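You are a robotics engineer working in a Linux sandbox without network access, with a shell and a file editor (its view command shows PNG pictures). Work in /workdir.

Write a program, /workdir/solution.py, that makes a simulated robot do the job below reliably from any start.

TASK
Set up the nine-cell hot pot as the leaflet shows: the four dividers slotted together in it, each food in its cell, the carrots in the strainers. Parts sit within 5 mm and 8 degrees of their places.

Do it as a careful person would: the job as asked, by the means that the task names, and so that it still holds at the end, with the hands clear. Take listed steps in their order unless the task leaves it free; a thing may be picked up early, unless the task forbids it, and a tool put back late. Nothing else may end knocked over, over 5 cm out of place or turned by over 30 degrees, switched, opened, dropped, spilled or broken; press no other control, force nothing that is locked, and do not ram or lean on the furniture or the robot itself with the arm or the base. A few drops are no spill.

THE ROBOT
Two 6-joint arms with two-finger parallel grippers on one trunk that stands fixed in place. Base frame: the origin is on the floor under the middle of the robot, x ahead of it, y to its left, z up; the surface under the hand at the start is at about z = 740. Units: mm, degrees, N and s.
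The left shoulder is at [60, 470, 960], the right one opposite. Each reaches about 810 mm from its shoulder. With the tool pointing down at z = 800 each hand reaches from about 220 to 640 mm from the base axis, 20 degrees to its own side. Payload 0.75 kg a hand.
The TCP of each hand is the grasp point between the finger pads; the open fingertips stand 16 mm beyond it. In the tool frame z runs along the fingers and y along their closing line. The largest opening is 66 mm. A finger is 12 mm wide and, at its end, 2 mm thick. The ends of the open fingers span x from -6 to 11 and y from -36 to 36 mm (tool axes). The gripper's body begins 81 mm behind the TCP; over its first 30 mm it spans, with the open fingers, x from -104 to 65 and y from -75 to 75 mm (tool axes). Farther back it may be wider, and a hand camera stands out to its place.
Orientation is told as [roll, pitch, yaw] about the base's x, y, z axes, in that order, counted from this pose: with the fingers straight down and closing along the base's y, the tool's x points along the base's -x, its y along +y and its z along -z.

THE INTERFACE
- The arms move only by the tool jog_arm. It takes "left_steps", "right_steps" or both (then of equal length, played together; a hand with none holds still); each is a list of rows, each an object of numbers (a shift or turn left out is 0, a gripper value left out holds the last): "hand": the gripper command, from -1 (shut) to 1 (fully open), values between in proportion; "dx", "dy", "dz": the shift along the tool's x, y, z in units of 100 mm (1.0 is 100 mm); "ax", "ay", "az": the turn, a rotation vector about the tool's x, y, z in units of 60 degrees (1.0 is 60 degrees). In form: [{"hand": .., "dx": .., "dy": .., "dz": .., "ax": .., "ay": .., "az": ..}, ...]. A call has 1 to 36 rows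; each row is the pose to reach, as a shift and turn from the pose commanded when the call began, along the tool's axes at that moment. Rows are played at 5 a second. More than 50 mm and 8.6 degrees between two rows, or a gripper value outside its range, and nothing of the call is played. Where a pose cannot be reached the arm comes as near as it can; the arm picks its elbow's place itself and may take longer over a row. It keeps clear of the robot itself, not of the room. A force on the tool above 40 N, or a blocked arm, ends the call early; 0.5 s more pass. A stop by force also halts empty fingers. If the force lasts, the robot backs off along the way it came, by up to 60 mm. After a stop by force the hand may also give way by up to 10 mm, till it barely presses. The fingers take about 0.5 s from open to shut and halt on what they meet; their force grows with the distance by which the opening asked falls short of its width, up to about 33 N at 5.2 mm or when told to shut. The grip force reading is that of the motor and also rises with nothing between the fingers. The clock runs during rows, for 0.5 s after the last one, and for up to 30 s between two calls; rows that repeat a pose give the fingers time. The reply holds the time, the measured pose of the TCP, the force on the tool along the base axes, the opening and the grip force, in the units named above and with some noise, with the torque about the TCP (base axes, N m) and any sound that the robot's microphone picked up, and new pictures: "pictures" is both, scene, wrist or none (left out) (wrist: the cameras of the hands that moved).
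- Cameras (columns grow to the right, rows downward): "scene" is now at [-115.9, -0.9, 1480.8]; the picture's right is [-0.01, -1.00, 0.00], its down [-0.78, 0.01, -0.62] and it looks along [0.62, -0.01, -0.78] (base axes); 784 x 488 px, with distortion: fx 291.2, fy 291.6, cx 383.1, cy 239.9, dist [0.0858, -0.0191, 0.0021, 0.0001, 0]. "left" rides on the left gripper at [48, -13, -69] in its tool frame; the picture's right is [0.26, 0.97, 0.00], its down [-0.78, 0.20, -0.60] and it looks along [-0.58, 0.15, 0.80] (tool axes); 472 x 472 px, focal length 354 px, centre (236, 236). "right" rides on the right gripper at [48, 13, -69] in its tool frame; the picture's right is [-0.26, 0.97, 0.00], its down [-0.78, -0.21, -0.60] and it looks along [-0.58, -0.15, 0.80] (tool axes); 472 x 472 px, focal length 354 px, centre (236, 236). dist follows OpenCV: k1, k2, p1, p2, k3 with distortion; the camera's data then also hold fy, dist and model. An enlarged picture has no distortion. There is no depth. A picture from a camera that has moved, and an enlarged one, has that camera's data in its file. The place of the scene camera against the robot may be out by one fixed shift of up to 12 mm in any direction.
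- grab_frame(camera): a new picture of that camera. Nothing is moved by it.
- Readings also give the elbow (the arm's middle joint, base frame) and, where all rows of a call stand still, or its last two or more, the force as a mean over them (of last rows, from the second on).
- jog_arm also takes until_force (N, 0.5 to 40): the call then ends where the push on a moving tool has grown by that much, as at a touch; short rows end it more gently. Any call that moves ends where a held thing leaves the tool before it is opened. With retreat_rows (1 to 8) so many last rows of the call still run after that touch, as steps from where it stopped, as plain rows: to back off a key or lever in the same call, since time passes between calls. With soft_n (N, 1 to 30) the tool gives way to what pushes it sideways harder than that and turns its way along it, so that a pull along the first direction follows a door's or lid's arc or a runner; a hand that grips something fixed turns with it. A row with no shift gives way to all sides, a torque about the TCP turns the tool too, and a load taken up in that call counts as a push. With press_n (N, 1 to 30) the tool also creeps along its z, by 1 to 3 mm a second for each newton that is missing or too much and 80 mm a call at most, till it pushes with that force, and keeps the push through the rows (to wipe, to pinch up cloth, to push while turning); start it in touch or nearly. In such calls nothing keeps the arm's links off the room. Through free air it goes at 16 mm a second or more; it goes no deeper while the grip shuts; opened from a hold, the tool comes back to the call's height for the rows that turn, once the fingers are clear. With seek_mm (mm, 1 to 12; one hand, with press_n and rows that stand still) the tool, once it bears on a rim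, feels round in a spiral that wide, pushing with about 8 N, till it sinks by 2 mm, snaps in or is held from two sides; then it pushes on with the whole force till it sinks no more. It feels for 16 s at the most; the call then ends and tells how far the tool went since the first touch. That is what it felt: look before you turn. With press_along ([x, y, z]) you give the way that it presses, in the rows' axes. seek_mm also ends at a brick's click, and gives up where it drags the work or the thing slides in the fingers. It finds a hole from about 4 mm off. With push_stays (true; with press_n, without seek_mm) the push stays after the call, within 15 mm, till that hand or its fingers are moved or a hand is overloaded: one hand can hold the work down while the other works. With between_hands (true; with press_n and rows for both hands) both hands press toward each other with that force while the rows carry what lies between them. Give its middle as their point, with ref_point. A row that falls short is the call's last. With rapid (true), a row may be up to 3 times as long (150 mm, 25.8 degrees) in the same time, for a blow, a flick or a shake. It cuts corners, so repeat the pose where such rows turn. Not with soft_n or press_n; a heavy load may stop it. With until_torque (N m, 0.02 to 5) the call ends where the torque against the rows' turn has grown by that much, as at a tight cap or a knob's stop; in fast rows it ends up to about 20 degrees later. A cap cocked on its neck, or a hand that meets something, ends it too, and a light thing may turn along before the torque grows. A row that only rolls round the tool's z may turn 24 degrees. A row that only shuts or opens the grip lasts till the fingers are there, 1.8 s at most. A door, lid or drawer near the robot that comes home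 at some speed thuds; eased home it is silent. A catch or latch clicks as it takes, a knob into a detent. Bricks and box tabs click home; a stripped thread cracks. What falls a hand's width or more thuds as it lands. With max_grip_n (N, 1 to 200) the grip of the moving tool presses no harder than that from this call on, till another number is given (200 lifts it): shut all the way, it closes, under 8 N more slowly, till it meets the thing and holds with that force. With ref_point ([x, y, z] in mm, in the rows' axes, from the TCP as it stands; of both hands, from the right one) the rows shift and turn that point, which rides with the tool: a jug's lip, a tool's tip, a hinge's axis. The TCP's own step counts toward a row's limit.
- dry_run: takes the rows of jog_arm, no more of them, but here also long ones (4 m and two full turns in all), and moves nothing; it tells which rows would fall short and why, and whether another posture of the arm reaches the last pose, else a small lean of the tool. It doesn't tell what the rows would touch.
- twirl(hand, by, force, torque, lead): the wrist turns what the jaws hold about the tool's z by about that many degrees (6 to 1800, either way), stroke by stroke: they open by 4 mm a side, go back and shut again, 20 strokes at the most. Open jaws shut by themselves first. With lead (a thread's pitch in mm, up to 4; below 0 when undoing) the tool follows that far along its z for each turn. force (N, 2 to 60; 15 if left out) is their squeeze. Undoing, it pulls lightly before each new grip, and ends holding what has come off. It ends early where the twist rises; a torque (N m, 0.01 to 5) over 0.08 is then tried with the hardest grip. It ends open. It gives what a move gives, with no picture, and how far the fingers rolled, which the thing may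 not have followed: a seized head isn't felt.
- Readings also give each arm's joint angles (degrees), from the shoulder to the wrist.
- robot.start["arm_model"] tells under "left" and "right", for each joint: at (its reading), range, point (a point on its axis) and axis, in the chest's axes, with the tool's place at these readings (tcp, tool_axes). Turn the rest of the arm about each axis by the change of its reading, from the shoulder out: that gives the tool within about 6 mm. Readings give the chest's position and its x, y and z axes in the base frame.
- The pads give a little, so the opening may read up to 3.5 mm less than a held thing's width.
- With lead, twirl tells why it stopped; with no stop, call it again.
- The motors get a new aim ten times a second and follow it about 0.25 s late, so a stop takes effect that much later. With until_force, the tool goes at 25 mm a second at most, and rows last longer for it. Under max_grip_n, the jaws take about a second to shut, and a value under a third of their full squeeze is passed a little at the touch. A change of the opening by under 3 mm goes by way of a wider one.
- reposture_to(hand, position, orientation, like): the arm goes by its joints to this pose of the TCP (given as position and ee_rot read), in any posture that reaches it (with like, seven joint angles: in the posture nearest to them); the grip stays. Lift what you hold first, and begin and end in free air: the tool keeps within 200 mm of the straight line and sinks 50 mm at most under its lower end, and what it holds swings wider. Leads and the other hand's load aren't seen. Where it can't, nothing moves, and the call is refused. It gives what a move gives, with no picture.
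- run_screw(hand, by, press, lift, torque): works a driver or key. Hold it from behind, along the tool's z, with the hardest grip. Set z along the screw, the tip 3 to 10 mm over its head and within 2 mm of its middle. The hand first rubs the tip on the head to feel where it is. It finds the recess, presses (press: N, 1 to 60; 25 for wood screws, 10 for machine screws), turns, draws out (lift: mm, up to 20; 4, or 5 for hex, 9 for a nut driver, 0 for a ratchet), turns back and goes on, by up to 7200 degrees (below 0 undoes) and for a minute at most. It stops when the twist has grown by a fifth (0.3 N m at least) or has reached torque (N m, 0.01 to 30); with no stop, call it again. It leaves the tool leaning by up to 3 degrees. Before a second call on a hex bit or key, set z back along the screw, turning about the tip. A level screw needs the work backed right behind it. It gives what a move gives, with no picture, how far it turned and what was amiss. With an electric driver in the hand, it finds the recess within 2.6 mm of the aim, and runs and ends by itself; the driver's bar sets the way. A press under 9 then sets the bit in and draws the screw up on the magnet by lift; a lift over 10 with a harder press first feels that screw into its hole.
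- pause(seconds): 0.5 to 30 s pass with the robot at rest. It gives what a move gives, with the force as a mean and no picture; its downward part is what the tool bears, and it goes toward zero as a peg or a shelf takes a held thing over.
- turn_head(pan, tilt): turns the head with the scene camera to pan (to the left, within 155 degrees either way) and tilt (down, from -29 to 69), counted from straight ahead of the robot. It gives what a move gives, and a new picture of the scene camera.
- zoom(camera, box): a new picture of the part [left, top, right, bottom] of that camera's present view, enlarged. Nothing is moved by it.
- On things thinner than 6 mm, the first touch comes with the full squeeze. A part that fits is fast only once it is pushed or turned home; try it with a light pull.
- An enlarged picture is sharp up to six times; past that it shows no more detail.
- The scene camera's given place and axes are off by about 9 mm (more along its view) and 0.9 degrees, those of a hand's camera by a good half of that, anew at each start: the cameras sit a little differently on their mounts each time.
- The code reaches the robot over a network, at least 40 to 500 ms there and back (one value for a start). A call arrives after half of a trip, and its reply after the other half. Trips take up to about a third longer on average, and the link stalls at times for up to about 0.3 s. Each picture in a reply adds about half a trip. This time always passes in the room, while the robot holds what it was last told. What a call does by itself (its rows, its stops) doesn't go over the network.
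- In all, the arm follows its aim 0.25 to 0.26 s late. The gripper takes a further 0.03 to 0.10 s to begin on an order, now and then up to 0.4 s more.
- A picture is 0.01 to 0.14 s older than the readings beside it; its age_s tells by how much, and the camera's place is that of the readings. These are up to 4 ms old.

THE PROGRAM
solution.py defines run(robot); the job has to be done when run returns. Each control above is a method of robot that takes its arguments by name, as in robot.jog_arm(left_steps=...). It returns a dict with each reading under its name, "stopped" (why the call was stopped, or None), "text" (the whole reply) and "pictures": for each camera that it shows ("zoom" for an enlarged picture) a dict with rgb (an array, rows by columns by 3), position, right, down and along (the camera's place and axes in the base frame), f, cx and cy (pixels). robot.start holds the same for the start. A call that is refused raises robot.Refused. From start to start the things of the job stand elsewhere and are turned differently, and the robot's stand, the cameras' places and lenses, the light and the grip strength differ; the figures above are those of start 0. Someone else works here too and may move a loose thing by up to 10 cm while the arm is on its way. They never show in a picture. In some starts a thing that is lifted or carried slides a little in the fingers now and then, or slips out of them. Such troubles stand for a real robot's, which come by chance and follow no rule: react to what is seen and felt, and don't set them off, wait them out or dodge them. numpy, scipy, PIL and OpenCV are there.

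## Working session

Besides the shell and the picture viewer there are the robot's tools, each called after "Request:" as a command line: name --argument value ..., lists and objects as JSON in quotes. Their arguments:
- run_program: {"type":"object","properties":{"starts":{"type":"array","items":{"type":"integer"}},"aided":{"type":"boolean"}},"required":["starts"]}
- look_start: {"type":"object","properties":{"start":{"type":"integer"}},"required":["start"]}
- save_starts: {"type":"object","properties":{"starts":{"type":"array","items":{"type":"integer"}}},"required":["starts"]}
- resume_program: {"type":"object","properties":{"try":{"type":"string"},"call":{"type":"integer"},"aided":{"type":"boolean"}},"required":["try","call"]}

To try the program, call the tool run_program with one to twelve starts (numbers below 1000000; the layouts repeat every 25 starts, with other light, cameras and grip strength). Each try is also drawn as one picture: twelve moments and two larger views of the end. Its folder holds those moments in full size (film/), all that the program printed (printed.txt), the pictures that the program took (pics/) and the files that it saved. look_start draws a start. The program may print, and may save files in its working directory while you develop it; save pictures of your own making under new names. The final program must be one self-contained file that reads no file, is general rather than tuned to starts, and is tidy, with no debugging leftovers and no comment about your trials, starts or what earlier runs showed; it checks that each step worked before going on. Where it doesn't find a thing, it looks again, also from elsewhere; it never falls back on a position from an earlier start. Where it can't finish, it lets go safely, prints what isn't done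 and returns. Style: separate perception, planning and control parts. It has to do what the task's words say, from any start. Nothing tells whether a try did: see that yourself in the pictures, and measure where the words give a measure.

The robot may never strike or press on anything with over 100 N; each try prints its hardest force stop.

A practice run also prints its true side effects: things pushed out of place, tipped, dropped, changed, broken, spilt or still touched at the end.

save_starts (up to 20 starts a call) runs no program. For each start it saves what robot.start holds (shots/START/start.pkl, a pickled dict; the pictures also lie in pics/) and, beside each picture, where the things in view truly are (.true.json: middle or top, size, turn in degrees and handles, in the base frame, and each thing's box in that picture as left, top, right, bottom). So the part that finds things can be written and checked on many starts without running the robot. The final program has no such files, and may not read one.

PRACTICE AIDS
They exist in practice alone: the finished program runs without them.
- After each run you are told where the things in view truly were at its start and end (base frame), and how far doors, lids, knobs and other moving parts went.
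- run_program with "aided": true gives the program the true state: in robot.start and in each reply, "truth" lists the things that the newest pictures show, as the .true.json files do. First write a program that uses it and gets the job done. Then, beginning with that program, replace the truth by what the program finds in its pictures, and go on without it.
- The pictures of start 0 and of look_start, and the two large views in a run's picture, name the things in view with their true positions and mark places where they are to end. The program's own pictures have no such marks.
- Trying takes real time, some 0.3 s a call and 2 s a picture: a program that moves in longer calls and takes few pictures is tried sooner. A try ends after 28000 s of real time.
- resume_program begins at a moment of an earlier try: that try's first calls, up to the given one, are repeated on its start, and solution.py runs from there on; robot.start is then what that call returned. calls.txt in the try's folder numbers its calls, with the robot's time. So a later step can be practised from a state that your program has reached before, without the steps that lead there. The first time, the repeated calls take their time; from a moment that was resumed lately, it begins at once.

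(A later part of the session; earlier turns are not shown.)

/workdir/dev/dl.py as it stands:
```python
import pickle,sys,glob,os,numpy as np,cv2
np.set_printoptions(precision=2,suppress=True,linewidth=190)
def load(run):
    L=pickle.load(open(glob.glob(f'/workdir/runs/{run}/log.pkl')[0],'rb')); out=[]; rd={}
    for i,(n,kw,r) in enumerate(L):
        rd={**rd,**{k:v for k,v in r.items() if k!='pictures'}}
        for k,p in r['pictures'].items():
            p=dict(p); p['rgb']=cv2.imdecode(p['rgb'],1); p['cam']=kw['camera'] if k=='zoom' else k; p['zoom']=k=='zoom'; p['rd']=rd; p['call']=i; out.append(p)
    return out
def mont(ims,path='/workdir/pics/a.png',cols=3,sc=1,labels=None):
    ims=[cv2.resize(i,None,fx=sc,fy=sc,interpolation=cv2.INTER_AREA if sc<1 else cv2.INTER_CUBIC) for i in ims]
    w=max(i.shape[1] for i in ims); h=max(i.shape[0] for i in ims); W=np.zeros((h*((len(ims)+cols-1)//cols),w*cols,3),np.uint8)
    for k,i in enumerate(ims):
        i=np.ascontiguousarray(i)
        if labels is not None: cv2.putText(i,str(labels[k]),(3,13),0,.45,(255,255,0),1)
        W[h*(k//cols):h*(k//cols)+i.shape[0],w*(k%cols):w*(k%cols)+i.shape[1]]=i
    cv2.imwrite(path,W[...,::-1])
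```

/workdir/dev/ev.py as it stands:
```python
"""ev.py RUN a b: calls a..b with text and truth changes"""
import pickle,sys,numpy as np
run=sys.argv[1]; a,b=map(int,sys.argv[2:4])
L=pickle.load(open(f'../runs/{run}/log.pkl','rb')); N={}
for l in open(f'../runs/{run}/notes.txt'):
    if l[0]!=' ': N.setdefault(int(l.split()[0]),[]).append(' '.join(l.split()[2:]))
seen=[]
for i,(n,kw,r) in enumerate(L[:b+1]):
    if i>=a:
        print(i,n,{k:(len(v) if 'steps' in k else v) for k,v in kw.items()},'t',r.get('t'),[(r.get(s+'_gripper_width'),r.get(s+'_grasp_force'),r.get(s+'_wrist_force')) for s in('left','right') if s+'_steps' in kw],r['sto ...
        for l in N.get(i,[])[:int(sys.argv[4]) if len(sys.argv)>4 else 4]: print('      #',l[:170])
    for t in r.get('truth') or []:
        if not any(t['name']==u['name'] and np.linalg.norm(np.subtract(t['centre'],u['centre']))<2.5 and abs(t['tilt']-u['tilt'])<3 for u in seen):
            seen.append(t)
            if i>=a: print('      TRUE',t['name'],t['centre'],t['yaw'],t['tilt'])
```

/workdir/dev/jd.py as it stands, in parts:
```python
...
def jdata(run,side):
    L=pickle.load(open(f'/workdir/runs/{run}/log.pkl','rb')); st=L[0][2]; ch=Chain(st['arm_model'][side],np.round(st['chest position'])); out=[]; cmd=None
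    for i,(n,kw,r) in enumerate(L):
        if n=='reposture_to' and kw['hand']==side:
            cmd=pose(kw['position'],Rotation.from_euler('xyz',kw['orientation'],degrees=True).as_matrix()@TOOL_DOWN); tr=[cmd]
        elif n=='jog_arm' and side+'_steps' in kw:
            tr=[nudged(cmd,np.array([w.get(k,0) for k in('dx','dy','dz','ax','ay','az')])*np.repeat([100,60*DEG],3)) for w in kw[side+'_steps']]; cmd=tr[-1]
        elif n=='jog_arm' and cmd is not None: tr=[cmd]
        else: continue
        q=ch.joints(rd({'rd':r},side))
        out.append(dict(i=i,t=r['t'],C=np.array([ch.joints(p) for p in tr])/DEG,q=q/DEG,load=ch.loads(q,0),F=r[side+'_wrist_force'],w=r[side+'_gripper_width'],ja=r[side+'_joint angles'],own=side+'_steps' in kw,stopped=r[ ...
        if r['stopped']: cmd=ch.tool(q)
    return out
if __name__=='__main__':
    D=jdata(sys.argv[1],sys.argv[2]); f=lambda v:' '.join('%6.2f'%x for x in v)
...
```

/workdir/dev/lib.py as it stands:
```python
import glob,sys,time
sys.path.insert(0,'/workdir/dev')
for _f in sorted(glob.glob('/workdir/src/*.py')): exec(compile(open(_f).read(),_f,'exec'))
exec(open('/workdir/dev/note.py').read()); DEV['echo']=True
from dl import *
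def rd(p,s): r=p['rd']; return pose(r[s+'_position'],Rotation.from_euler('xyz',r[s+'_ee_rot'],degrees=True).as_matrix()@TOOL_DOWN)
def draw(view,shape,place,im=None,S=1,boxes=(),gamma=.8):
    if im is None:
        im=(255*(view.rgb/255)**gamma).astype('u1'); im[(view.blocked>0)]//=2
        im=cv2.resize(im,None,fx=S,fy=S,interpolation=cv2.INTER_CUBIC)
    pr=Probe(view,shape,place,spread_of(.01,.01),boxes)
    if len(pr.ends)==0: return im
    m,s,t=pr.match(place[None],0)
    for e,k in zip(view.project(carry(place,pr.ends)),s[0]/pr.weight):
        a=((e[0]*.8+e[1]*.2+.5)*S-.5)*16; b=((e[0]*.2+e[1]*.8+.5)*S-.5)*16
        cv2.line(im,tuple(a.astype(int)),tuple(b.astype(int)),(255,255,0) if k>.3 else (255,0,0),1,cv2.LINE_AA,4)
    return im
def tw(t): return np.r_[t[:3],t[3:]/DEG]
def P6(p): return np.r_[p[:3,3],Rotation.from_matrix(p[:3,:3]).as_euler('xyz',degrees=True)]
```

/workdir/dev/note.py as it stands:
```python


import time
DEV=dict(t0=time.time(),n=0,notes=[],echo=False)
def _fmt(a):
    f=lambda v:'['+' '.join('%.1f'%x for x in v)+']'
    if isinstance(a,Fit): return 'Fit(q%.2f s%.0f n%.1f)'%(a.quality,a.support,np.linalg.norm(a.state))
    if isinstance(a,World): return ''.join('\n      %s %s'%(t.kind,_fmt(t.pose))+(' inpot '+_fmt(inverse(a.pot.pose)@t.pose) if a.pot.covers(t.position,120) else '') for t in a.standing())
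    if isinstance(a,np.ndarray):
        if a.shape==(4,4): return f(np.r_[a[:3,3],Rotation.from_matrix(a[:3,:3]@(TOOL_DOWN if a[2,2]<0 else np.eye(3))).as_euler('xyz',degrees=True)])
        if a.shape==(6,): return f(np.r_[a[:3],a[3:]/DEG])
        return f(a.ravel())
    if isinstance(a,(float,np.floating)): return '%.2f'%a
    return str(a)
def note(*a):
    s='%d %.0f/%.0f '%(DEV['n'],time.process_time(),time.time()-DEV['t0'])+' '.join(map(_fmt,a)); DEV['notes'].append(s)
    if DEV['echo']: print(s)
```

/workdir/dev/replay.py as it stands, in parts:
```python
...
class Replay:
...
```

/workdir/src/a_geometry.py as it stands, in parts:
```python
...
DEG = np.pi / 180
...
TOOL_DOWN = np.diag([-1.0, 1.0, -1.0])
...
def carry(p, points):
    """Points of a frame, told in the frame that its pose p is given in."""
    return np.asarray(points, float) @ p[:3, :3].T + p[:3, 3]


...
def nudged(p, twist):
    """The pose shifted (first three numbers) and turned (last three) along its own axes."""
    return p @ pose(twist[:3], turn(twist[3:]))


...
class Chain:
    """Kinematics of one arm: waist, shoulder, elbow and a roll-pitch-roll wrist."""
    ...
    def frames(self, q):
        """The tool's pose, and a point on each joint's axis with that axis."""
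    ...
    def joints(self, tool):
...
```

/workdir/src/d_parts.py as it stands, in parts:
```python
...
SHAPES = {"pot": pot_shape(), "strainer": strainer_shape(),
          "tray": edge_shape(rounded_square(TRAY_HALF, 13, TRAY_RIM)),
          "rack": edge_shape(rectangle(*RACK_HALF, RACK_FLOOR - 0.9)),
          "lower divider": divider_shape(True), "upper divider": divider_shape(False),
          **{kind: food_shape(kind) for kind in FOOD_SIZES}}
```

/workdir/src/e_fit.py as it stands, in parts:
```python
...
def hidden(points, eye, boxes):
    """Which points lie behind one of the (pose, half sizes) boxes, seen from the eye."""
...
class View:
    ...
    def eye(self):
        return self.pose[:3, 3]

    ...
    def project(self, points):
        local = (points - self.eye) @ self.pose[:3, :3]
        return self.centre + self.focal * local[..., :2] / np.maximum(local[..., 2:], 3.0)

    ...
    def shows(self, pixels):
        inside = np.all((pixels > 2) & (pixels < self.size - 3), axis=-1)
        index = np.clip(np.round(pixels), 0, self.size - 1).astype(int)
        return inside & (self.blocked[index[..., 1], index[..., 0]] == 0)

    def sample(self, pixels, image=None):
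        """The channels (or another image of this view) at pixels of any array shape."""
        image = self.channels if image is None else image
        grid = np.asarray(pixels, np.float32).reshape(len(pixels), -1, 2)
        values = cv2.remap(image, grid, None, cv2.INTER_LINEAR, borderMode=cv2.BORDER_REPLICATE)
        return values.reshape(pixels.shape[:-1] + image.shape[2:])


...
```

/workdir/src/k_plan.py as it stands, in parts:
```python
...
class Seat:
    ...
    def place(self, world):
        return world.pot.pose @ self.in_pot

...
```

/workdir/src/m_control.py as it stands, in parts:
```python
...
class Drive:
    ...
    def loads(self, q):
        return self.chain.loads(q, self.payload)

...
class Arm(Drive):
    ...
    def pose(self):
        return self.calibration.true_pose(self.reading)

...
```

```bash
cd /workdir/dev && for a in "014_start2 222 229" "014_start3 346 352" "014_start3 362 369" "014_start0 177 187" "014_start3 326 335" "014_start4 236 242"; do echo == $a; python ev.py $a | grep -v "bearings\|TRUE" | cut -c1-130; done
```

```text
== 014_start2 222 229
222 grab_frame {'camera': 'right'} t None []  
      # held corn Fit(q0.62 s21 n1.0) [1.6 0.2 -1.0 -0.0 2.1 0.0]
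      # put corn drop 24.36
223 jog_arm {'right_steps': 8} t 507.1 [(42.0, 7.6, [4.8, 5.2, -0.5])]  
      # go right [406.3 69.3 838.5 -0.0 -22.1 90.1] off [-0.8 -1.2 -10.9] 0.76
224 jog_arm {'right_steps': 10} t 509.8 [(42.0, 7.7, [0.2, 1.5, 0.8])]  
      # go right [406.7 69.9 840.0 -0.0 -22.1 90.1] off [-0.1 -0.2 -3.2] 0.33
225 jog_arm {'right_steps': 8} t 512.1 [(42.0, 7.8, [0.5, 0.0, 1.2])]  
      # go right [406.3 69.3 819.5 -0.0 -22.1 90.1] off [0.4 0.4 2.3] 0.23
226 jog_arm {'right_steps': 8} t 514.5 [(42.0, 7.6, [0.4, 0.8, 1.4])]  
      # go right [406.3 69.3 802.3 -0.0 -22.1 90.1] off [0.7 -0.0 0.5] 0.34
227 jog_arm {'right_steps': 6} t 516.4 [(42.0, 7.9, [0.9, -0.4, 0.9])]  
      # go right [406.3 69.3 799.3 -0.0 -22.1 90.1] off [2.2 2.4 4.7] 1.00
228 jog_arm {'right_steps': 4} t 517.9 [(45.7, 0.1, [3.7, 4.2, -0.7])]  
229 jog_arm {'right_steps': 11} t 520.8 [(45.7, 0.0, [0.3, -0.5, -2.0])]  
      # go right [410.0 73.4 856.8 -1.1 -23.3 90.5] off [0.8 0.4 -1.7] 0.14
== 014_start3 346 352
346 grab_frame {'camera': 'right'} t None []  
      # held carrot Fit(q0.83 s20 n0.7) [-0.5 0.0 -0.1 0.0 -2.1 -0.0]
      # put carrot drop 19.09
347 jog_arm {'right_steps': 8} t 820.8 [(38.3, 7.7, [-1.7, -4.4, 1.0])]  
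      # go right [330.8 70.9 838.1 0.0 -7.9 90.0] off [-0.1 -1.5 -2.3] 0.57
348 jog_arm {'right_steps': 8} t 823.4 [(38.3, 7.6, [-1.7, -3.1, -0.3])]  
      # go right [330.8 70.9 817.0 0.0 -7.9 90.0] off [-0.6 -0.9 -2.6] 0.94
349 jog_arm {'right_steps': 8} t 825.7 [(38.3, 7.5, [0.8, 1.8, 0.7])]  
      # go right [330.8 70.9 798.2 0.0 -7.9 90.0] off [-0.1 0.8 1.9] 0.16
350 jog_arm {'right_steps': 6} t 827.7 [(38.3, 7.5, [-1.2, -1.4, -1.0])]  
      # go right [330.8 70.9 795.2 0.0 -7.9 90.0] off [0.7 1.6 7.3] 0.39
351 jog_arm {'right_steps': 4} t 829.3 [(42.1, 0.0, [-2.6, -4.7, -0.2])]  
352 jog_arm {'right_steps': 11} t 832.3 [(42.1, 0.0, [0.7, 0.0, -2.8])]  
      # go right [330.9 72.4 854.6 -0.0 -8.1 90.2] off [0.3 0.9 3.2] 0.13
== 014_start3 362 369
362 grab_frame {'camera': 'right'} t None []  
      # held carrot Fit(q0.82 s20 n0.8) [1.4 0.2 1.2 0.1 -1.4 0.0]
      # put carrot drop 15.59
363 jog_arm {'right_steps': 8} t 857.8 [(38.2, 7.4, [-0.5, 0.9, 1.1])]  
      # go right [330.9 -75.9 838.8 0.1 6.4 90.0] off [0.5 0.6 1.5] 0.53
364 jog_arm {'right_steps': 9} t 860.4 [(38.2, 7.8, [-0.4, -0.2, -0.5])]  
      # go right [330.9 -75.9 817.8 0.1 6.4 90.0] off [-0.3 0.0 0.9] 0.46
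365 jog_arm {'right_steps': 9} t 863.0 [(38.2, 7.8, [0.1, 1.9, 1.5])]  
      # go right [330.9 -75.9 795.4 0.1 6.4 90.0] off [0.6 1.5 2.2] 0.69
366 jog_arm {'right_steps': 6} t 865.1 [(38.2, 8.1, [-0.1, 0.7, 0.8])]  
      # go right [330.6 -76.7 794.3 0.1 6.4 90.0] off [0.2 0.8 1.3] 0.35
367 jog_arm {'right_steps': 6} t 867.1 [(38.2, 7.9, [-3.1, -3.5, 0.6])]  
      # go right [330.9 -75.9 792.4 0.1 6.4 90.0] off [0.6 1.8 1.0] 0.22
368 jog_arm {'right_steps': 4} t 868.7 [(42.0, 0.0, [-1.3, -3.1, 0.0])]  
369 jog_arm {'right_steps': 11} t 871.7 [(42.0, 0.0, [0.2, -0.2, -2.4])]  
      # go right [332.0 -73.2 844.9 0.0 6.3 89.9] off [1.4 1.7 1.3] 0.14
== 014_start0 177 187
177 grab_frame {'camera': 'right'} t None []  
      # held strainer Fit(q0.67 s26 n0.4) [0.5 -0.0 1.0 -0.1 -0.3 -0.1]
      # put strainer drop 0.00
178 jog_arm {'right_steps': 7} t 404.1 [(10.9, 33.2, [0.9, 0.3, 1.1])]  
      # go right [331.8 -103.2 901.7 -0.0 -29.7 0.2] off [-0.2 0.1 0.0] 0.31
179 jog_arm {'right_steps': 9} t 406.5 [(10.9, 33.1, [-1.1, 0.1, 0.4])]  
      # go right [331.8 -103.2 881.8 -0.0 -29.7 0.2] off [0.3 1.0 -0.4] 0.50
180 jog_arm {'right_steps': 8} t 408.8 [(10.9, 32.8, [0.6, 1.2, 1.0])]  
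      # go right [331.8 -103.2 861.7 -0.0 -29.7 0.2] off [-0.0 0.7 0.3] 0.48
181 jog_arm {'right_steps': 9} t 411.2 [(10.9, 33.4, [0.4, 1.2, 1.0])]  
      # go right [331.8 -103.2 841.7 -0.0 -29.7 0.2] off [-0.5 1.3 -0.6] 0.50
182 jog_arm {'right_steps': 7} t 413.3 [(10.9, 33.2, [0.4, 1.0, 1.3])]  
      # go right [332.0 -103.8 842.0 -0.0 -29.7 0.2] off [-0.5 -1.0 -2.5] 0.23
183 jog_arm {'right_steps': 8} t 415.6 [(10.9, 33.3, [-0.1, -1.1, 1.1])]  
      # go right [332.1 -103.0 843.2 -0.0 -29.7 0.2] off [-0.3 -2.1 -2.8] 0.34
184 jog_arm {'right_steps': 8} t 417.8 [(10.9, 33.0, [-0.1, 0.4, 0.7])]  
      # go right [332.1 -102.0 843.9 -0.0 -29.7 0.2] off [-1.2 -0.2 -1.7] 0.32
185 jog_arm {'right_steps': 6} t 419.7 [(10.9, 33.7, [-1.9, -0.6, 2.6])]  
      # go right [331.8 -103.2 838.7 -0.0 -29.7 0.2] off [-0.4 1.4 0.3] 0.26
186 jog_arm {'right_steps': 4} t 421.1 [(23.0, 0.0, [-0.5, 0.9, -0.6])]  
187 jog_arm {'right_steps': 11} t 424.0 [(23.0, 0.0, [-0.4, 0.1, -3.6])]  
      # go right [330.8 -101.7 888.6 0.2 -29.4 -0.1] off [-0.6 -0.1 -1.8] 0.39
== 014_start3 326 335
326 grab_frame {'camera': 'right'} t None []  
      # held soup Fit(q0.82 s20 n0.1) [0.0 -0.0 0.0 -0.1 -0.1 0.0]
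      # put soup drop 3.01
327 jog_arm {'right_steps': 7} t 773.9 [(39.5, 8.4, [1.5, 1.9, 0.7])]  
      # go right [330.7 -1.6 839.7 -0.2 0.6 89.9] off [-0.1 0.4 -0.5] 0.21
328 jog_arm {'right_steps': 10} t 776.7 [(39.5, 8.2, [-1.1, -0.2, 0.8])]  
      # go right [330.7 -1.6 813.1 -0.2 0.6 89.9] off [-0.4 0.8 0.1] 0.22
329 jog_arm {'right_steps': 10} t 779.5 [(39.5, 8.8, [-0.2, 0.9, 0.3])]  
      # go right [330.7 -1.6 787.1 -0.2 0.6 89.9] off [0.6 1.2 -0.6] 0.33
330 jog_arm {'right_steps': 7} t 781.7 [(39.5, 8.8, [-1.6, -2.8, -0.2])]  
      # go right [330.4 -2.2 787.4 -0.2 0.6 89.9] off [-1.0 -2.1 -3.5] 0.38
331 jog_arm {'right_steps': 8} t 784.1 [(39.5, 9.0, [-3.5, -4.2, 0.8])]  
      # go right [331.1 -0.9 788.9 -0.2 0.6 89.9] off [-1.7 -2.9 -2.9] 0.47
332 jog_arm {'right_steps': 8} t 786.5 [(39.5, 8.5, [-1.0, -0.9, 0.0])]  
      # go right [331.7 0.2 789.4 -0.2 0.6 89.9] off [-0.4 -0.2 -0.9] 0.24
333 jog_arm {'right_steps': 6} t 788.5 [(39.5, 8.2, [2.8, 3.1, -0.4])]  
      # go right [330.7 -1.6 784.1 -0.2 0.6 89.9] off [0.5 1.9 1.4] 0.40
334 jog_arm {'right_steps': 4} t 790.1 [(43.6, 0.0, [-0.5, -2.6, -1.3])]  
335 jog_arm {'right_steps': 11} t 793.1 [(43.6, 0.0, [-0.2, 0.5, -2.7])]  
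      # go right [330.9 -0.2 835.7 -0.2 0.3 89.9] off [0.3 1.1 1.4] 0.32
== 014_start4 236 242
236 grab_frame {'camera': 'right'} t None []  
      # held corn Fit(q0.64 s20 n0.6) [0.8 -0.0 0.7 -0.1 1.3 0.0]
      # put corn drop 19.10
237 jog_arm {'right_steps': 7} t 553.0 [(42.1, 7.5, [0.6, 1.3, 1.3])]  
      # go right [406.9 72.7 839.9 -0.1 -16.3 45.1] off [-0.1 -0.4 -1.2] 0.20
238 jog_arm {'right_steps': 9} t 555.5 [(42.1, 7.1, [0.2, 0.2, 1.0])]  
      # go right [406.9 72.7 818.5 -0.1 -16.3 45.1] off [-0.0 -0.1 -1.0] 0.24
239 jog_arm {'right_steps': 8} t 557.8 [(42.1, 7.6, [1.1, 0.9, 1.5])]  
      # go right [406.9 72.7 798.3 -0.1 -16.3 45.1] off [-0.2 -0.6 -2.7] 0.35
240 jog_arm {'right_steps': 5} t 559.6 [(42.1, 7.5, [-1.3, -0.6, -2.0])]  
      # go right [406.9 72.7 795.3 -0.1 -16.3 45.1] off [-1.9 -1.5 -0.8] 0.72
241 jog_arm {'right_steps': 4} t 561.1 [(45.7, 0.1, [2.5, 3.9, -0.1])]  
242 jog_arm {'right_steps': 11} t 564.0 [(45.7, 0.0, [0.5, -0.7, -2.3])]  
      # go right [405.4 72.3 845.2 0.1 -15.8 44.9] off [-0.2 1.2 -0.1] 0.55
```

```bash
cd /workdir/dev && cat jd.py; cat > jq.py <<'EOF'
from lib import *
def moves(run):
    L=pickle.load(open(f'../runs/{run}/log.pkl','rb')); R=dict(L[0][2]); out={}
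    for side in('left','right'):
        ch=Chain(R['arm_model'][side],np.round(R['chest position'])); cmd=None; rd_=dict(R); M=[]
        Q=lambda r:ch.joints(rd(dict(rd=r),side))
        for i,(n,kw,r) in enumerate(L):
            q0=Q(rd_); t0=rd_['t']; rd_.update({k:v for k,v in r.items() if v is not None})
            if n=='reposture_to' and kw['hand']==side: cmd=pose(kw['position'],Rotation.from_euler('xyz',kw['orientation'],degrees=True).as_matrix()@TOOL_DOWN)
            if n=='jog_arm' and side+'_steps' in kw and cmd is not None:
                cs=[nudged(cmd,np.array([w[k] for k in('dx','dy','dz','ax','ay','az')])*np.repeat([100,60*DEG],3)) for w in kw[side+'_steps']]
                if r['stopped']: cmd=None; continue
                q1=Q(rd_); T,P,A=ch.frames(q1); F=np.array(rd_[side+'_wrist_force']); tq=np.array(rd_[side+'_torque'])
                tau=np.cross(A,T[:3,3]-P)@F/1000+A@tq
                M.append(dict(i=i,q0=q0/DEG,q1=q1/DEG,c=np.array([ch.joints(c) for c in [cmd]+cs])/DEG,load=ch.loads(q1,0),tau=tau,t0=t0,t1=rd_['t'],w=rd_[side+'_gripper_width'],gf=rd_[side+'_grasp_force'],ja=rd_[side+'_joint angles'])); cmd=cs[-1]
        out[side]=M
    return out
if __name__=='__main__':
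    for m in moves(sys.argv[1])[sys.argv[2]]:
        if int(sys.argv[3])<=m['i']<=int(sys.argv[4]):
            f=lambda v:' '.join('%6.2f'%x for x in v)
            print(m['i'],'%2d'%(len(m['c'])-1),'dq',f(m['q1']-m['q0']),'| lead',f(m['c'][-1]-m['q1']),'| tau',f(m['tau'][:5]),'| L',f(m['load'][1:3]))
EOF
python jq.py 014_start3 right 316 370
```

```text
from lib import *
def jdata(run,side):
    L=pickle.load(open(f'/workdir/runs/{run}/log.pkl','rb')); st=L[0][2]; ch=Chain(st['arm_model'][side],np.round(st['chest position'])); out=[]; cmd=None
    for i,(n,kw,r) in enumerate(L):
        if n=='reposture_to' and kw['hand']==side:
            cmd=pose(kw['position'],Rotation.from_euler('xyz',kw['orientation'],degrees=True).as_matrix()@TOOL_DOWN); tr=[cmd]
        elif n=='jog_arm' and side+'_steps' in kw:
            tr=[nudged(cmd,np.array([w.get(k,0) for k in('dx','dy','dz','ax','ay','az')])*np.repeat([100,60*DEG],3)) for w in kw[side+'_steps']]; cmd=tr[-1]
        elif n=='jog_arm' and cmd is not None: tr=[cmd]
        else: continue
        q=ch.joints(rd({'rd':r},side))
        out.append(dict(i=i,t=r['t'],C=np.array([ch.joints(p) for p in tr])/DEG,q=q/DEG,load=ch.loads(q,0),F=r[side+'_wrist_force'],w=r[side+'_gripper_width'],ja=r[side+'_joint angles'],own=side+'_steps' in kw,stopped=r['stopped']))
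        if r['stopped']: cmd=ch.tool(q)
    return out
if __name__=='__main__':
    D=jdata(sys.argv[1],sys.argv[2]); f=lambda v:' '.join('%6.2f'%x for x in v)
    for a,b in zip(D,D[1:]):
        if int(sys.argv[3])<=b['i']<=int(sys.argv[4]): print('%3d %5.1f %2d dC'%(b['i'],b['t']-a['t'],len(b['C'])),f(b['C'][-1]-a['C'][-1]),'| dq',f(b['q']-a['q']),'| lead',f(b['C'][-1]-b['q']),b['F'])
316 18 dq -37.99   6.70  -8.27   0.87   1.84 -86.42 | lead  -0.17  -0.44   0.05  -0.08  -0.01  -0.23 | tau   0.68  -0.92  -0.75   0.27  -0.12 | L   8.24   3.58
318 12 dq   0.24   4.86   1.33  -0.43  -6.22   0.44 | lead   0.28  -0.47  -0.11  -0.24   0.28   0.18 | tau  -0.61  -0.93  -0.77  -0.19  -0.20 | L   8.37   3.34
319  6 dq   0.01  -0.05   0.02   0.01  -0.20   0.10 | lead  -0.02  -1.31  -0.52   0.03   0.23  -0.13 | tau  -0.35   0.27   0.43  -0.18   0.24 | L   8.37   3.34
320  9 dq  -0.01  -4.25  -1.04  -0.02   5.16  -0.10 | lead   0.02  -2.23  -0.89   0.07   0.22   0.07 | tau   0.09   1.09   0.56  -0.04  -0.05 | L   8.26   3.56
321 23 dq  34.75  11.49 -26.80   0.03  16.82  38.08 | lead   0.03  -0.75  -0.50   0.20  -0.09  -0.07 | tau  -0.49   0.08   1.17  -0.26   1.04 | L   9.56   4.03
324  6 dq  -0.05   0.15  -1.45  -0.41   0.97  -0.02 | lead  -0.34  -0.80  -1.24   0.03   0.52   0.00 | tau   0.29   1.17   1.26   0.15   0.60 | L   9.60   4.06
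327  7 dq  -0.03   0.92   0.13   0.14  -0.65   0.23 | lead  -0.01  -0.93   0.08   0.14  -0.23   0.07 | tau  -0.23  -0.63  -0.84  -0.08  -0.44 | L   9.63   4.04
328 10 dq   0.03   2.00   1.36   0.02  -3.36   0.07 | lead  -0.05  -0.92   0.18  -0.08  -0.34  -0.19 | tau   0.46  -0.26   0.07   0.14   0.22 | L   9.68   3.96
329 10 dq  -0.02   2.47   0.62  -0.18  -3.18  -0.41 | lead  -0.03  -1.10   0.41  -0.11  -0.29   0.03 | tau   0.34  -0.25  -0.26   0.15  -0.10 | L   9.74   3.89
330  7 dq  -0.05  -0.42   1.38   0.05  -0.60   0.33 | lead   0.01  -0.85  -0.68   0.02   0.20   0.18 | tau  -0.00   0.61   1.02  -0.06   0.58 | L   9.68   3.85
331  8 dq   0.05  -0.05  -0.34  -0.05   0.48   0.08 | lead  -0.03  -0.62  -1.03   0.07   0.22  -0.14 | tau   0.52   0.54   1.53   0.14   1.11 | L   9.69   3.86
332  8 dq  -0.04   0.36  -1.23   0.15   0.39  -0.39 | lead  -0.00  -0.74  -0.38  -0.07   0.17  -0.00 | tau   0.21   0.26   0.44   0.04   0.29 | L   9.74   3.89
333  6 dq   0.03   0.02   0.58  -0.03  -0.96   0.33 | lead  -0.03  -1.60   0.09  -0.23   0.06   0.17 | tau  -0.45  -0.45  -1.13  -0.15  -0.77 | L   9.73   3.88
334  4 dq  -0.00  -0.04   0.03   0.04   0.14  -0.02 | lead  -0.01  -1.57  -0.68  -0.01  -0.09  -0.01 | tau  -0.47   1.17   1.17  -0.21   0.52 | L   9.73   3.88
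335 11 dq  -0.01  -4.16  -2.33   0.20   6.28   0.04 | lead   0.01  -2.40  -0.86  -0.12   0.07  -0.15 | tau   0.25   1.38   0.62   0.05  -0.12 | L   9.65   4.04
336  2 dq   0.02   0.03  -0.15  -0.00   0.12   0.02 | lead  -0.03  -1.59  -0.51   0.04  -0.07  -0.05 | tau   0.22   0.21   0.44   0.04   0.33 | L   9.65   4.04
338 16 dq -35.08   2.02   0.70  10.46  -6.23 -42.75 | lead  -0.16  -0.84  -0.26   0.06   0.00  -0.06 | tau  -0.15  -0.38   0.02  -0.03   0.21 | L   9.71   3.98
340 12 dq   0.76   4.11  -0.23   0.45  -5.13   0.22 | lead   0.32  -0.34  -0.95   0.00   0.41   0.05 | tau  -0.30  -0.39  -0.04  -0.04   0.16 | L   9.85   3.90
341  7 dq   0.04  -0.04   1.15  -0.27  -0.55  -0.53 | lead   0.27  -0.53  -0.41  -0.02   0.42  -0.00 | tau  -0.27  -0.43  -0.45   0.01  -0.18 | L   9.81   3.86
342  6 dq   0.05   0.01  -0.03  -0.18  -0.13   0.04 | lead  -0.06  -1.62  -0.61   0.24   0.17  -0.06 | tau   0.12  -0.34  -0.23   0.06  -0.06 | L   9.81   3.86
343  9 dq  -0.01  -4.13  -0.53  -0.50   4.13   0.74 | lead   0.01  -2.03  -1.58   0.03   0.56   0.34 | tau  -0.66   1.20   0.44  -0.25  -0.19 | L   9.71   3.99
344 27 dq  35.64   3.66 -13.59  -4.90   5.99  42.01 | lead   0.14  -0.86   0.04   0.23  -0.11  -0.26 | tau  -0.27  -0.47  -0.28  -0.09  -0.04 | L  10.18   4.26
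347  8 dq   0.69   7.14 -11.82  -1.53   7.75   1.49 | lead   0.23  -1.05  -0.21   0.11  -0.28  -0.05 | tau  -0.24   0.01   0.76  -0.08   0.96 | L  10.50   4.26
348  8 dq   0.02   1.79   0.57   0.17  -1.94  -0.20 | lead  -0.06  -1.97   1.47   0.32  -1.55  -0.49 | tau   0.07   0.70   0.93  -0.08   0.71 | L  10.54   4.24
349  8 dq  -0.02   0.40   2.03   0.16  -3.27  -0.39 | lead  -0.05  -1.26   0.87   0.21  -0.89  -0.24 | tau   0.01  -0.64  -0.61   0.02  -0.32 | L  10.54   4.22
350  6 dq   0.00  -0.41   0.38  -0.09  -0.46   0.01 | lead  -0.05  -2.46   0.66   0.14  -0.82  -0.05 | tau   0.22   0.87   0.74   0.04   0.35 | L  10.53   4.23
351  4 dq  -0.00  -0.03  -0.36   0.14   0.57  -0.10 | lead  -0.01  -1.80  -0.33  -0.09  -0.52   0.07 | tau   0.11   0.91   1.34   0.03   1.04 | L  10.54   4.23
352 11 dq   0.00  -1.52  -7.22  -0.03   8.77   0.58 | lead   0.00  -3.12   0.33  -0.02  -0.87   0.06 | tau  -0.33   1.64   0.80  -0.13  -0.04 | L  10.53   4.28
353  2 dq   0.01  -0.22   0.18   0.00  -0.18   0.01 | lead  -0.02  -1.57  -0.85   0.05   0.23  -0.04 | tau   0.29   0.98   0.64   0.06   0.19 | L  10.53   4.28
355 22 dq -39.50 -38.21  79.65 -10.01 -33.26 -38.30 | lead  -0.42  -0.53   0.02  -0.06  -0.05  -0.04 | tau   0.05  -0.29  -0.19   0.01   0.01 | L   6.67   3.10
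357 12 dq  -0.58   5.77   1.21  -0.63  -7.00   0.11 | lead  -0.51  -0.51   0.09  -0.03  -0.13   0.25 | tau   0.19  -0.87  -0.92   0.09  -0.27 | L   6.85   2.74
358  6 dq  -0.03  -0.01   0.02  -0.00  -0.01  -0.03 | lead   0.01  -1.16  -0.45   0.03   0.05  -0.01 | tau  -0.40  -0.29  -0.52  -0.15  -0.18 | L   6.85   2.74
359  9 dq   0.04  -5.55  -0.94   0.74   6.28  -0.99 | lead  -0.05  -1.69  -0.81   0.21   0.05  -0.33 | tau   0.05   0.70   0.33   0.04  -0.09 | L   6.67   3.07
360 25 dq  35.01  14.87 -34.35   3.17  22.15  35.66 | lead   0.36  -0.51  -0.00  -0.06  -0.07   0.43 | tau  -0.11  -0.82  -0.37  -0.04   0.11 | L   8.73   3.84
363  8 dq  -0.14   0.05   1.90  -0.84  -1.01   0.41 | lead  -0.30  -0.34  -0.39  -0.06   0.42   0.21 | tau   0.48  -0.53  -0.38   0.16  -0.02 | L   8.67   3.77
364  9 dq   0.03   1.82   1.21  -0.08  -2.93   0.38 | lead  -0.06  -0.28  -0.68   0.10   0.52   0.05 | tau   0.11   0.36   0.32   0.09   0.13 | L   8.71   3.67
365  9 dq  -0.01   2.23   0.37  -0.04  -2.82   0.11 | lead  -0.06  -0.30  -0.35   0.05   0.47  -0.07 | tau   0.49  -0.91  -0.85   0.18  -0.22 | L   8.78   3.59
366  6 dq  -0.03   0.15   0.19   0.01   0.02  -0.12 | lead  -0.33  -0.47  -0.24   0.04   0.17  -0.17 | tau   0.19  -0.41  -0.32   0.10  -0.03 | L   8.78   3.57
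367  6 dq   0.02   0.66  -0.77   0.07   0.26   0.18 | lead  -0.05  -0.79  -0.60  -0.03  -0.02   0.12 | tau   0.31   0.40   1.41   0.11   0.86 | L   8.83   3.57
368  4 dq   0.02   0.02  -0.36   0.01   0.35   0.00 | lead  -0.03  -1.51  -0.22   0.02  -0.31  -0.03 | tau  -0.32   0.50   1.11  -0.15   0.62 | L   8.84   3.58
369 11 dq  -0.02  -4.42  -2.66   0.20   6.89  -0.56 | lead   0.02  -2.44  -0.40   0.17  -0.18  -0.18 | tau  -0.17   1.07   0.53  -0.06  -0.13 | L   8.75   3.81
370  2 dq  -0.00  -0.01  -0.05  -0.03  -0.07   0.10 | lead  -0.01  -1.44  -0.56   0.06   0.11  -0.13 | tau  -0.17   0.50   0.82  -0.04   0.44 | L   8.75   3.82
```

```bash
cd /workdir/dev && cat > cols.py <<'EOF'
from replay import *
import lib
DEV['echo']=False; out=[]
_cs=coloured_share
def cs(view,kind,place,boxes):
    s=_cs(view,kind,place,boxes)
    body=carry(place,SHAPES[kind].bodies[-1]); points=body*.8+body.mean(0)*.2; px=view.project(points[~hidden(points,view.eye,boxes)]); px=px[view.shows(px)]
    if len(px):
        rgb=cv2.GaussianBlur(view.rgb.astype(np.float32),(0,0),1.)+1; r,g,b=np.moveaxis(rgb,2,0); t=(r<.72*g)&(b<1.04*g)&(b>.78*g)
        lo,hi=(np.clip(px.min(0)-25,0,None)).astype(int),(px.max(0)+25).astype(int)
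        out.append((run,DEV['n'],kind,view.eye[2]>1300,place[:3,3],np.median(view.sample(px,rgb),0),np.median(rgb[t],0) if t.mean()>.05 else None,s,view.rgb[lo[1]:hi[1],lo[0]:hi[0]].copy()))
    return s
lib.coloured_share=cs
for run in sys.argv[2:]:
    try: lib.run(Replay(run))
    except (End,Trouble) as e: print('end',e)
pickle.dump(out,open(sys.argv[1],'wb'))
EOF
(OMP_NUM_THREADS=1 python cols.py /tmp/c1.pkl 014_start0 014_start1 014_start2 >/dev/null & OMP_NUM_THREADS=1 python cols.py /tmp/c2.pkl 014_start3 014_start4 014_start5 > /dev/null; wait)
python - <<'EOF'
from dl import *
D=pickle.load(open('/tmp/c1.pkl','rb'))+pickle.load(open('/tmp/c2.pkl','rb'))
for kind in('mushroom','soup'):
  seen=set()
  for d in D:
    key=(d[0],d[3],tuple(np.round(d[4][:2]/30)))
    if d[2]==kind and key not in seen and d[7]<.6:
        seen.add(key); c=d[5]; print(d[0],d[1],kind,'scene' if d[3] else 'hand ',d[4][:2].round(),c.round(),'r/g %.2f b/g %.2f'%(c[0]/c[1],c[2]/c[1]),'table',None if d[6] is None else d[6].round(),'%.2f'%d[7])
EOF
```

```text
014_start0 14 mushroom scene [821.  51.] [ 88. 103. 115.] r/g 0.85 b/g 1.12 table [ 71. 123. 118.] 0.09
014_start0 325 mushroom hand  [255.  77.] [50. 64. 86.] r/g 0.78 b/g 1.34 table [140. 216. 192.] 0.10
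014_start0 329 mushroom scene [255.  77.] [58. 63. 78.] r/g 0.92 b/g 1.24 table [ 94. 155. 143.] 0.49
014_start0 348 mushroom hand  [409. -73.] [59. 67. 86.] r/g 0.88 b/g 1.28 table [130. 211. 188.] 0.37
014_start0 352 mushroom scene [410. -73.] [59. 66. 80.] r/g 0.89 b/g 1.22 table [ 94. 155. 143.] 0.49
014_start1 312 mushroom hand  [ 432. -250.] [39. 66. 90.] r/g 0.59 b/g 1.35 table [ 98. 165. 154.] 0.00
014_start1 316 mushroom scene [ 432. -252.] [32. 61. 83.] r/g 0.53 b/g 1.35 table [ 72. 134. 125.] 0.00
014_start1 334 mushroom hand  [256.  73.] [37. 54. 76.] r/g 0.69 b/g 1.41 table [114. 177. 155.] 0.10
014_start1 338 mushroom scene [255.  73.] [50. 60. 76.] r/g 0.83 b/g 1.26 table [ 83. 136. 123.] 0.33
014_start1 350 mushroom scene [ 490. -206.] [70. 73. 83.] r/g 0.96 b/g 1.14 table [ 83. 136. 123.] 0.57
014_start1 366 mushroom hand  [407. -79.] [44. 56. 75.] r/g 0.79 b/g 1.34 table [ 99. 158. 141.] 0.25
014_start1 370 mushroom scene [407. -79.] [54. 63. 78.] r/g 0.86 b/g 1.24 table [ 83. 136. 123.] 0.37
014_start2 308 mushroom hand  [ 455. -260.] [38. 61. 81.] r/g 0.63 b/g 1.34 table [ 84. 138. 128.] 0.00
014_start2 312 mushroom scene [ 456. -261.] [34. 62. 85.] r/g 0.55 b/g 1.38 table [ 77. 138. 132.] 0.00
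014_start2 330 mushroom hand  [255.  71.] [35. 49. 67.] r/g 0.73 b/g 1.38 table [101. 147. 130.] 0.06
014_start2 334 mushroom scene [255.  71.] [52. 61. 78.] r/g 0.86 b/g 1.29 table [ 86. 139. 129.] 0.33
014_start2 350 mushroom hand  [406. -83.] [46. 54. 72.] r/g 0.84 b/g 1.32 table [102. 154. 138.] 0.26
014_start2 354 mushroom scene [407. -83.] [53. 63. 79.] r/g 0.85 b/g 1.26 table [ 86. 139. 129.] 0.37
014_start2 371 mushroom scene [451.  87.] [62. 66. 80.] r/g 0.95 b/g 1.21 table [ 80. 135. 127.] 0.60
014_start3 387 mushroom hand  [256.  71.] [45. 54. 70.] r/g 0.84 b/g 1.29 table [117. 170. 140.] 0.08
014_start3 391 mushroom scene [256.  71.] [59. 64. 81.] r/g 0.92 b/g 1.27 table [ 89. 148. 139.] 0.49
014_start3 409 mushroom hand  [408. -79.] [64. 67. 81.] r/g 0.96 b/g 1.21 table [132. 199. 167.] 0.40
014_start3 413 mushroom scene [408. -79.] [61. 67. 83.] r/g 0.92 b/g 1.24 table [ 90. 148. 139.] 0.51
014_start4 323 mushroom hand  [256.  73.] [40. 50. 68.] r/g 0.80 b/g 1.36 table [108. 162. 140.] 0.07
014_start4 327 mushroom scene [256.  73.] [60. 64. 79.] r/g 0.93 b/g 1.23 table [ 87. 149. 137.] 0.57
014_start4 343 mushroom hand  [408. -80.] [50. 57. 73.] r/g 0.88 b/g 1.28 table [112. 175. 152.] 0.34
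014_start4 347 mushroom scene [408. -79.] [60. 66. 80.] r/g 0.91 b/g 1.22 table [ 87. 149. 137.] 0.56
014_start5 15 mushroom scene [816.  21.] [63. 78. 88.] r/g 0.81 b/g 1.13 table [52. 96. 93.] 0.11
014_start5 326 mushroom hand  [256.  70.] [33. 52. 75.] r/g 0.63 b/g 1.43 table [ 95. 152. 140.] 0.03
014_start5 330 mushroom scene [256.  70.] [33. 45. 60.] r/g 0.73 b/g 1.34 table [ 61. 105. 100.] 0.11
014_start5 356 mushroom scene [272.  80.] [45. 52. 66.] r/g 0.86 b/g 1.26 table [ 61. 105. 100.] 0.44
014_start0 275 soup hand  [333.   1.] [110.  63.  84.] r/g 1.76 b/g 1.33 table [152. 226. 204.] 0.58
014_start1 276 soup hand  [331.  -4.] [76. 50. 69.] r/g 1.53 b/g 1.38 table [119. 175. 158.] 0.26
014_start2 274 soup hand  [330.  -7.] [87. 54. 74.] r/g 1.61 b/g 1.37 table [106. 161. 145.] 0.55
014_start4 276 soup hand  [331.  -5.] [91. 52. 71.] r/g 1.73 b/g 1.35 table [108. 172. 149.] 0.60
014_start5 271 soup hand  [333.  -4.] [82. 57. 81.] r/g 1.43 b/g 1.40 table [107. 163. 151.] 0.18
```

```bash
cd /workdir/dev && python -c "
from dl import *
c={p['call']:p for p in load('014_start5')}; e={p['call']:p for p in load('014_start1')}
mont([c[328]['rgb'],c[331]['rgb'],e[291]['rgb'],np.hstack([e[284]['rgb'][:,:390],c[326]['rgb'][:,:390]])],cols=2)
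"
```

```text
(no output)
```

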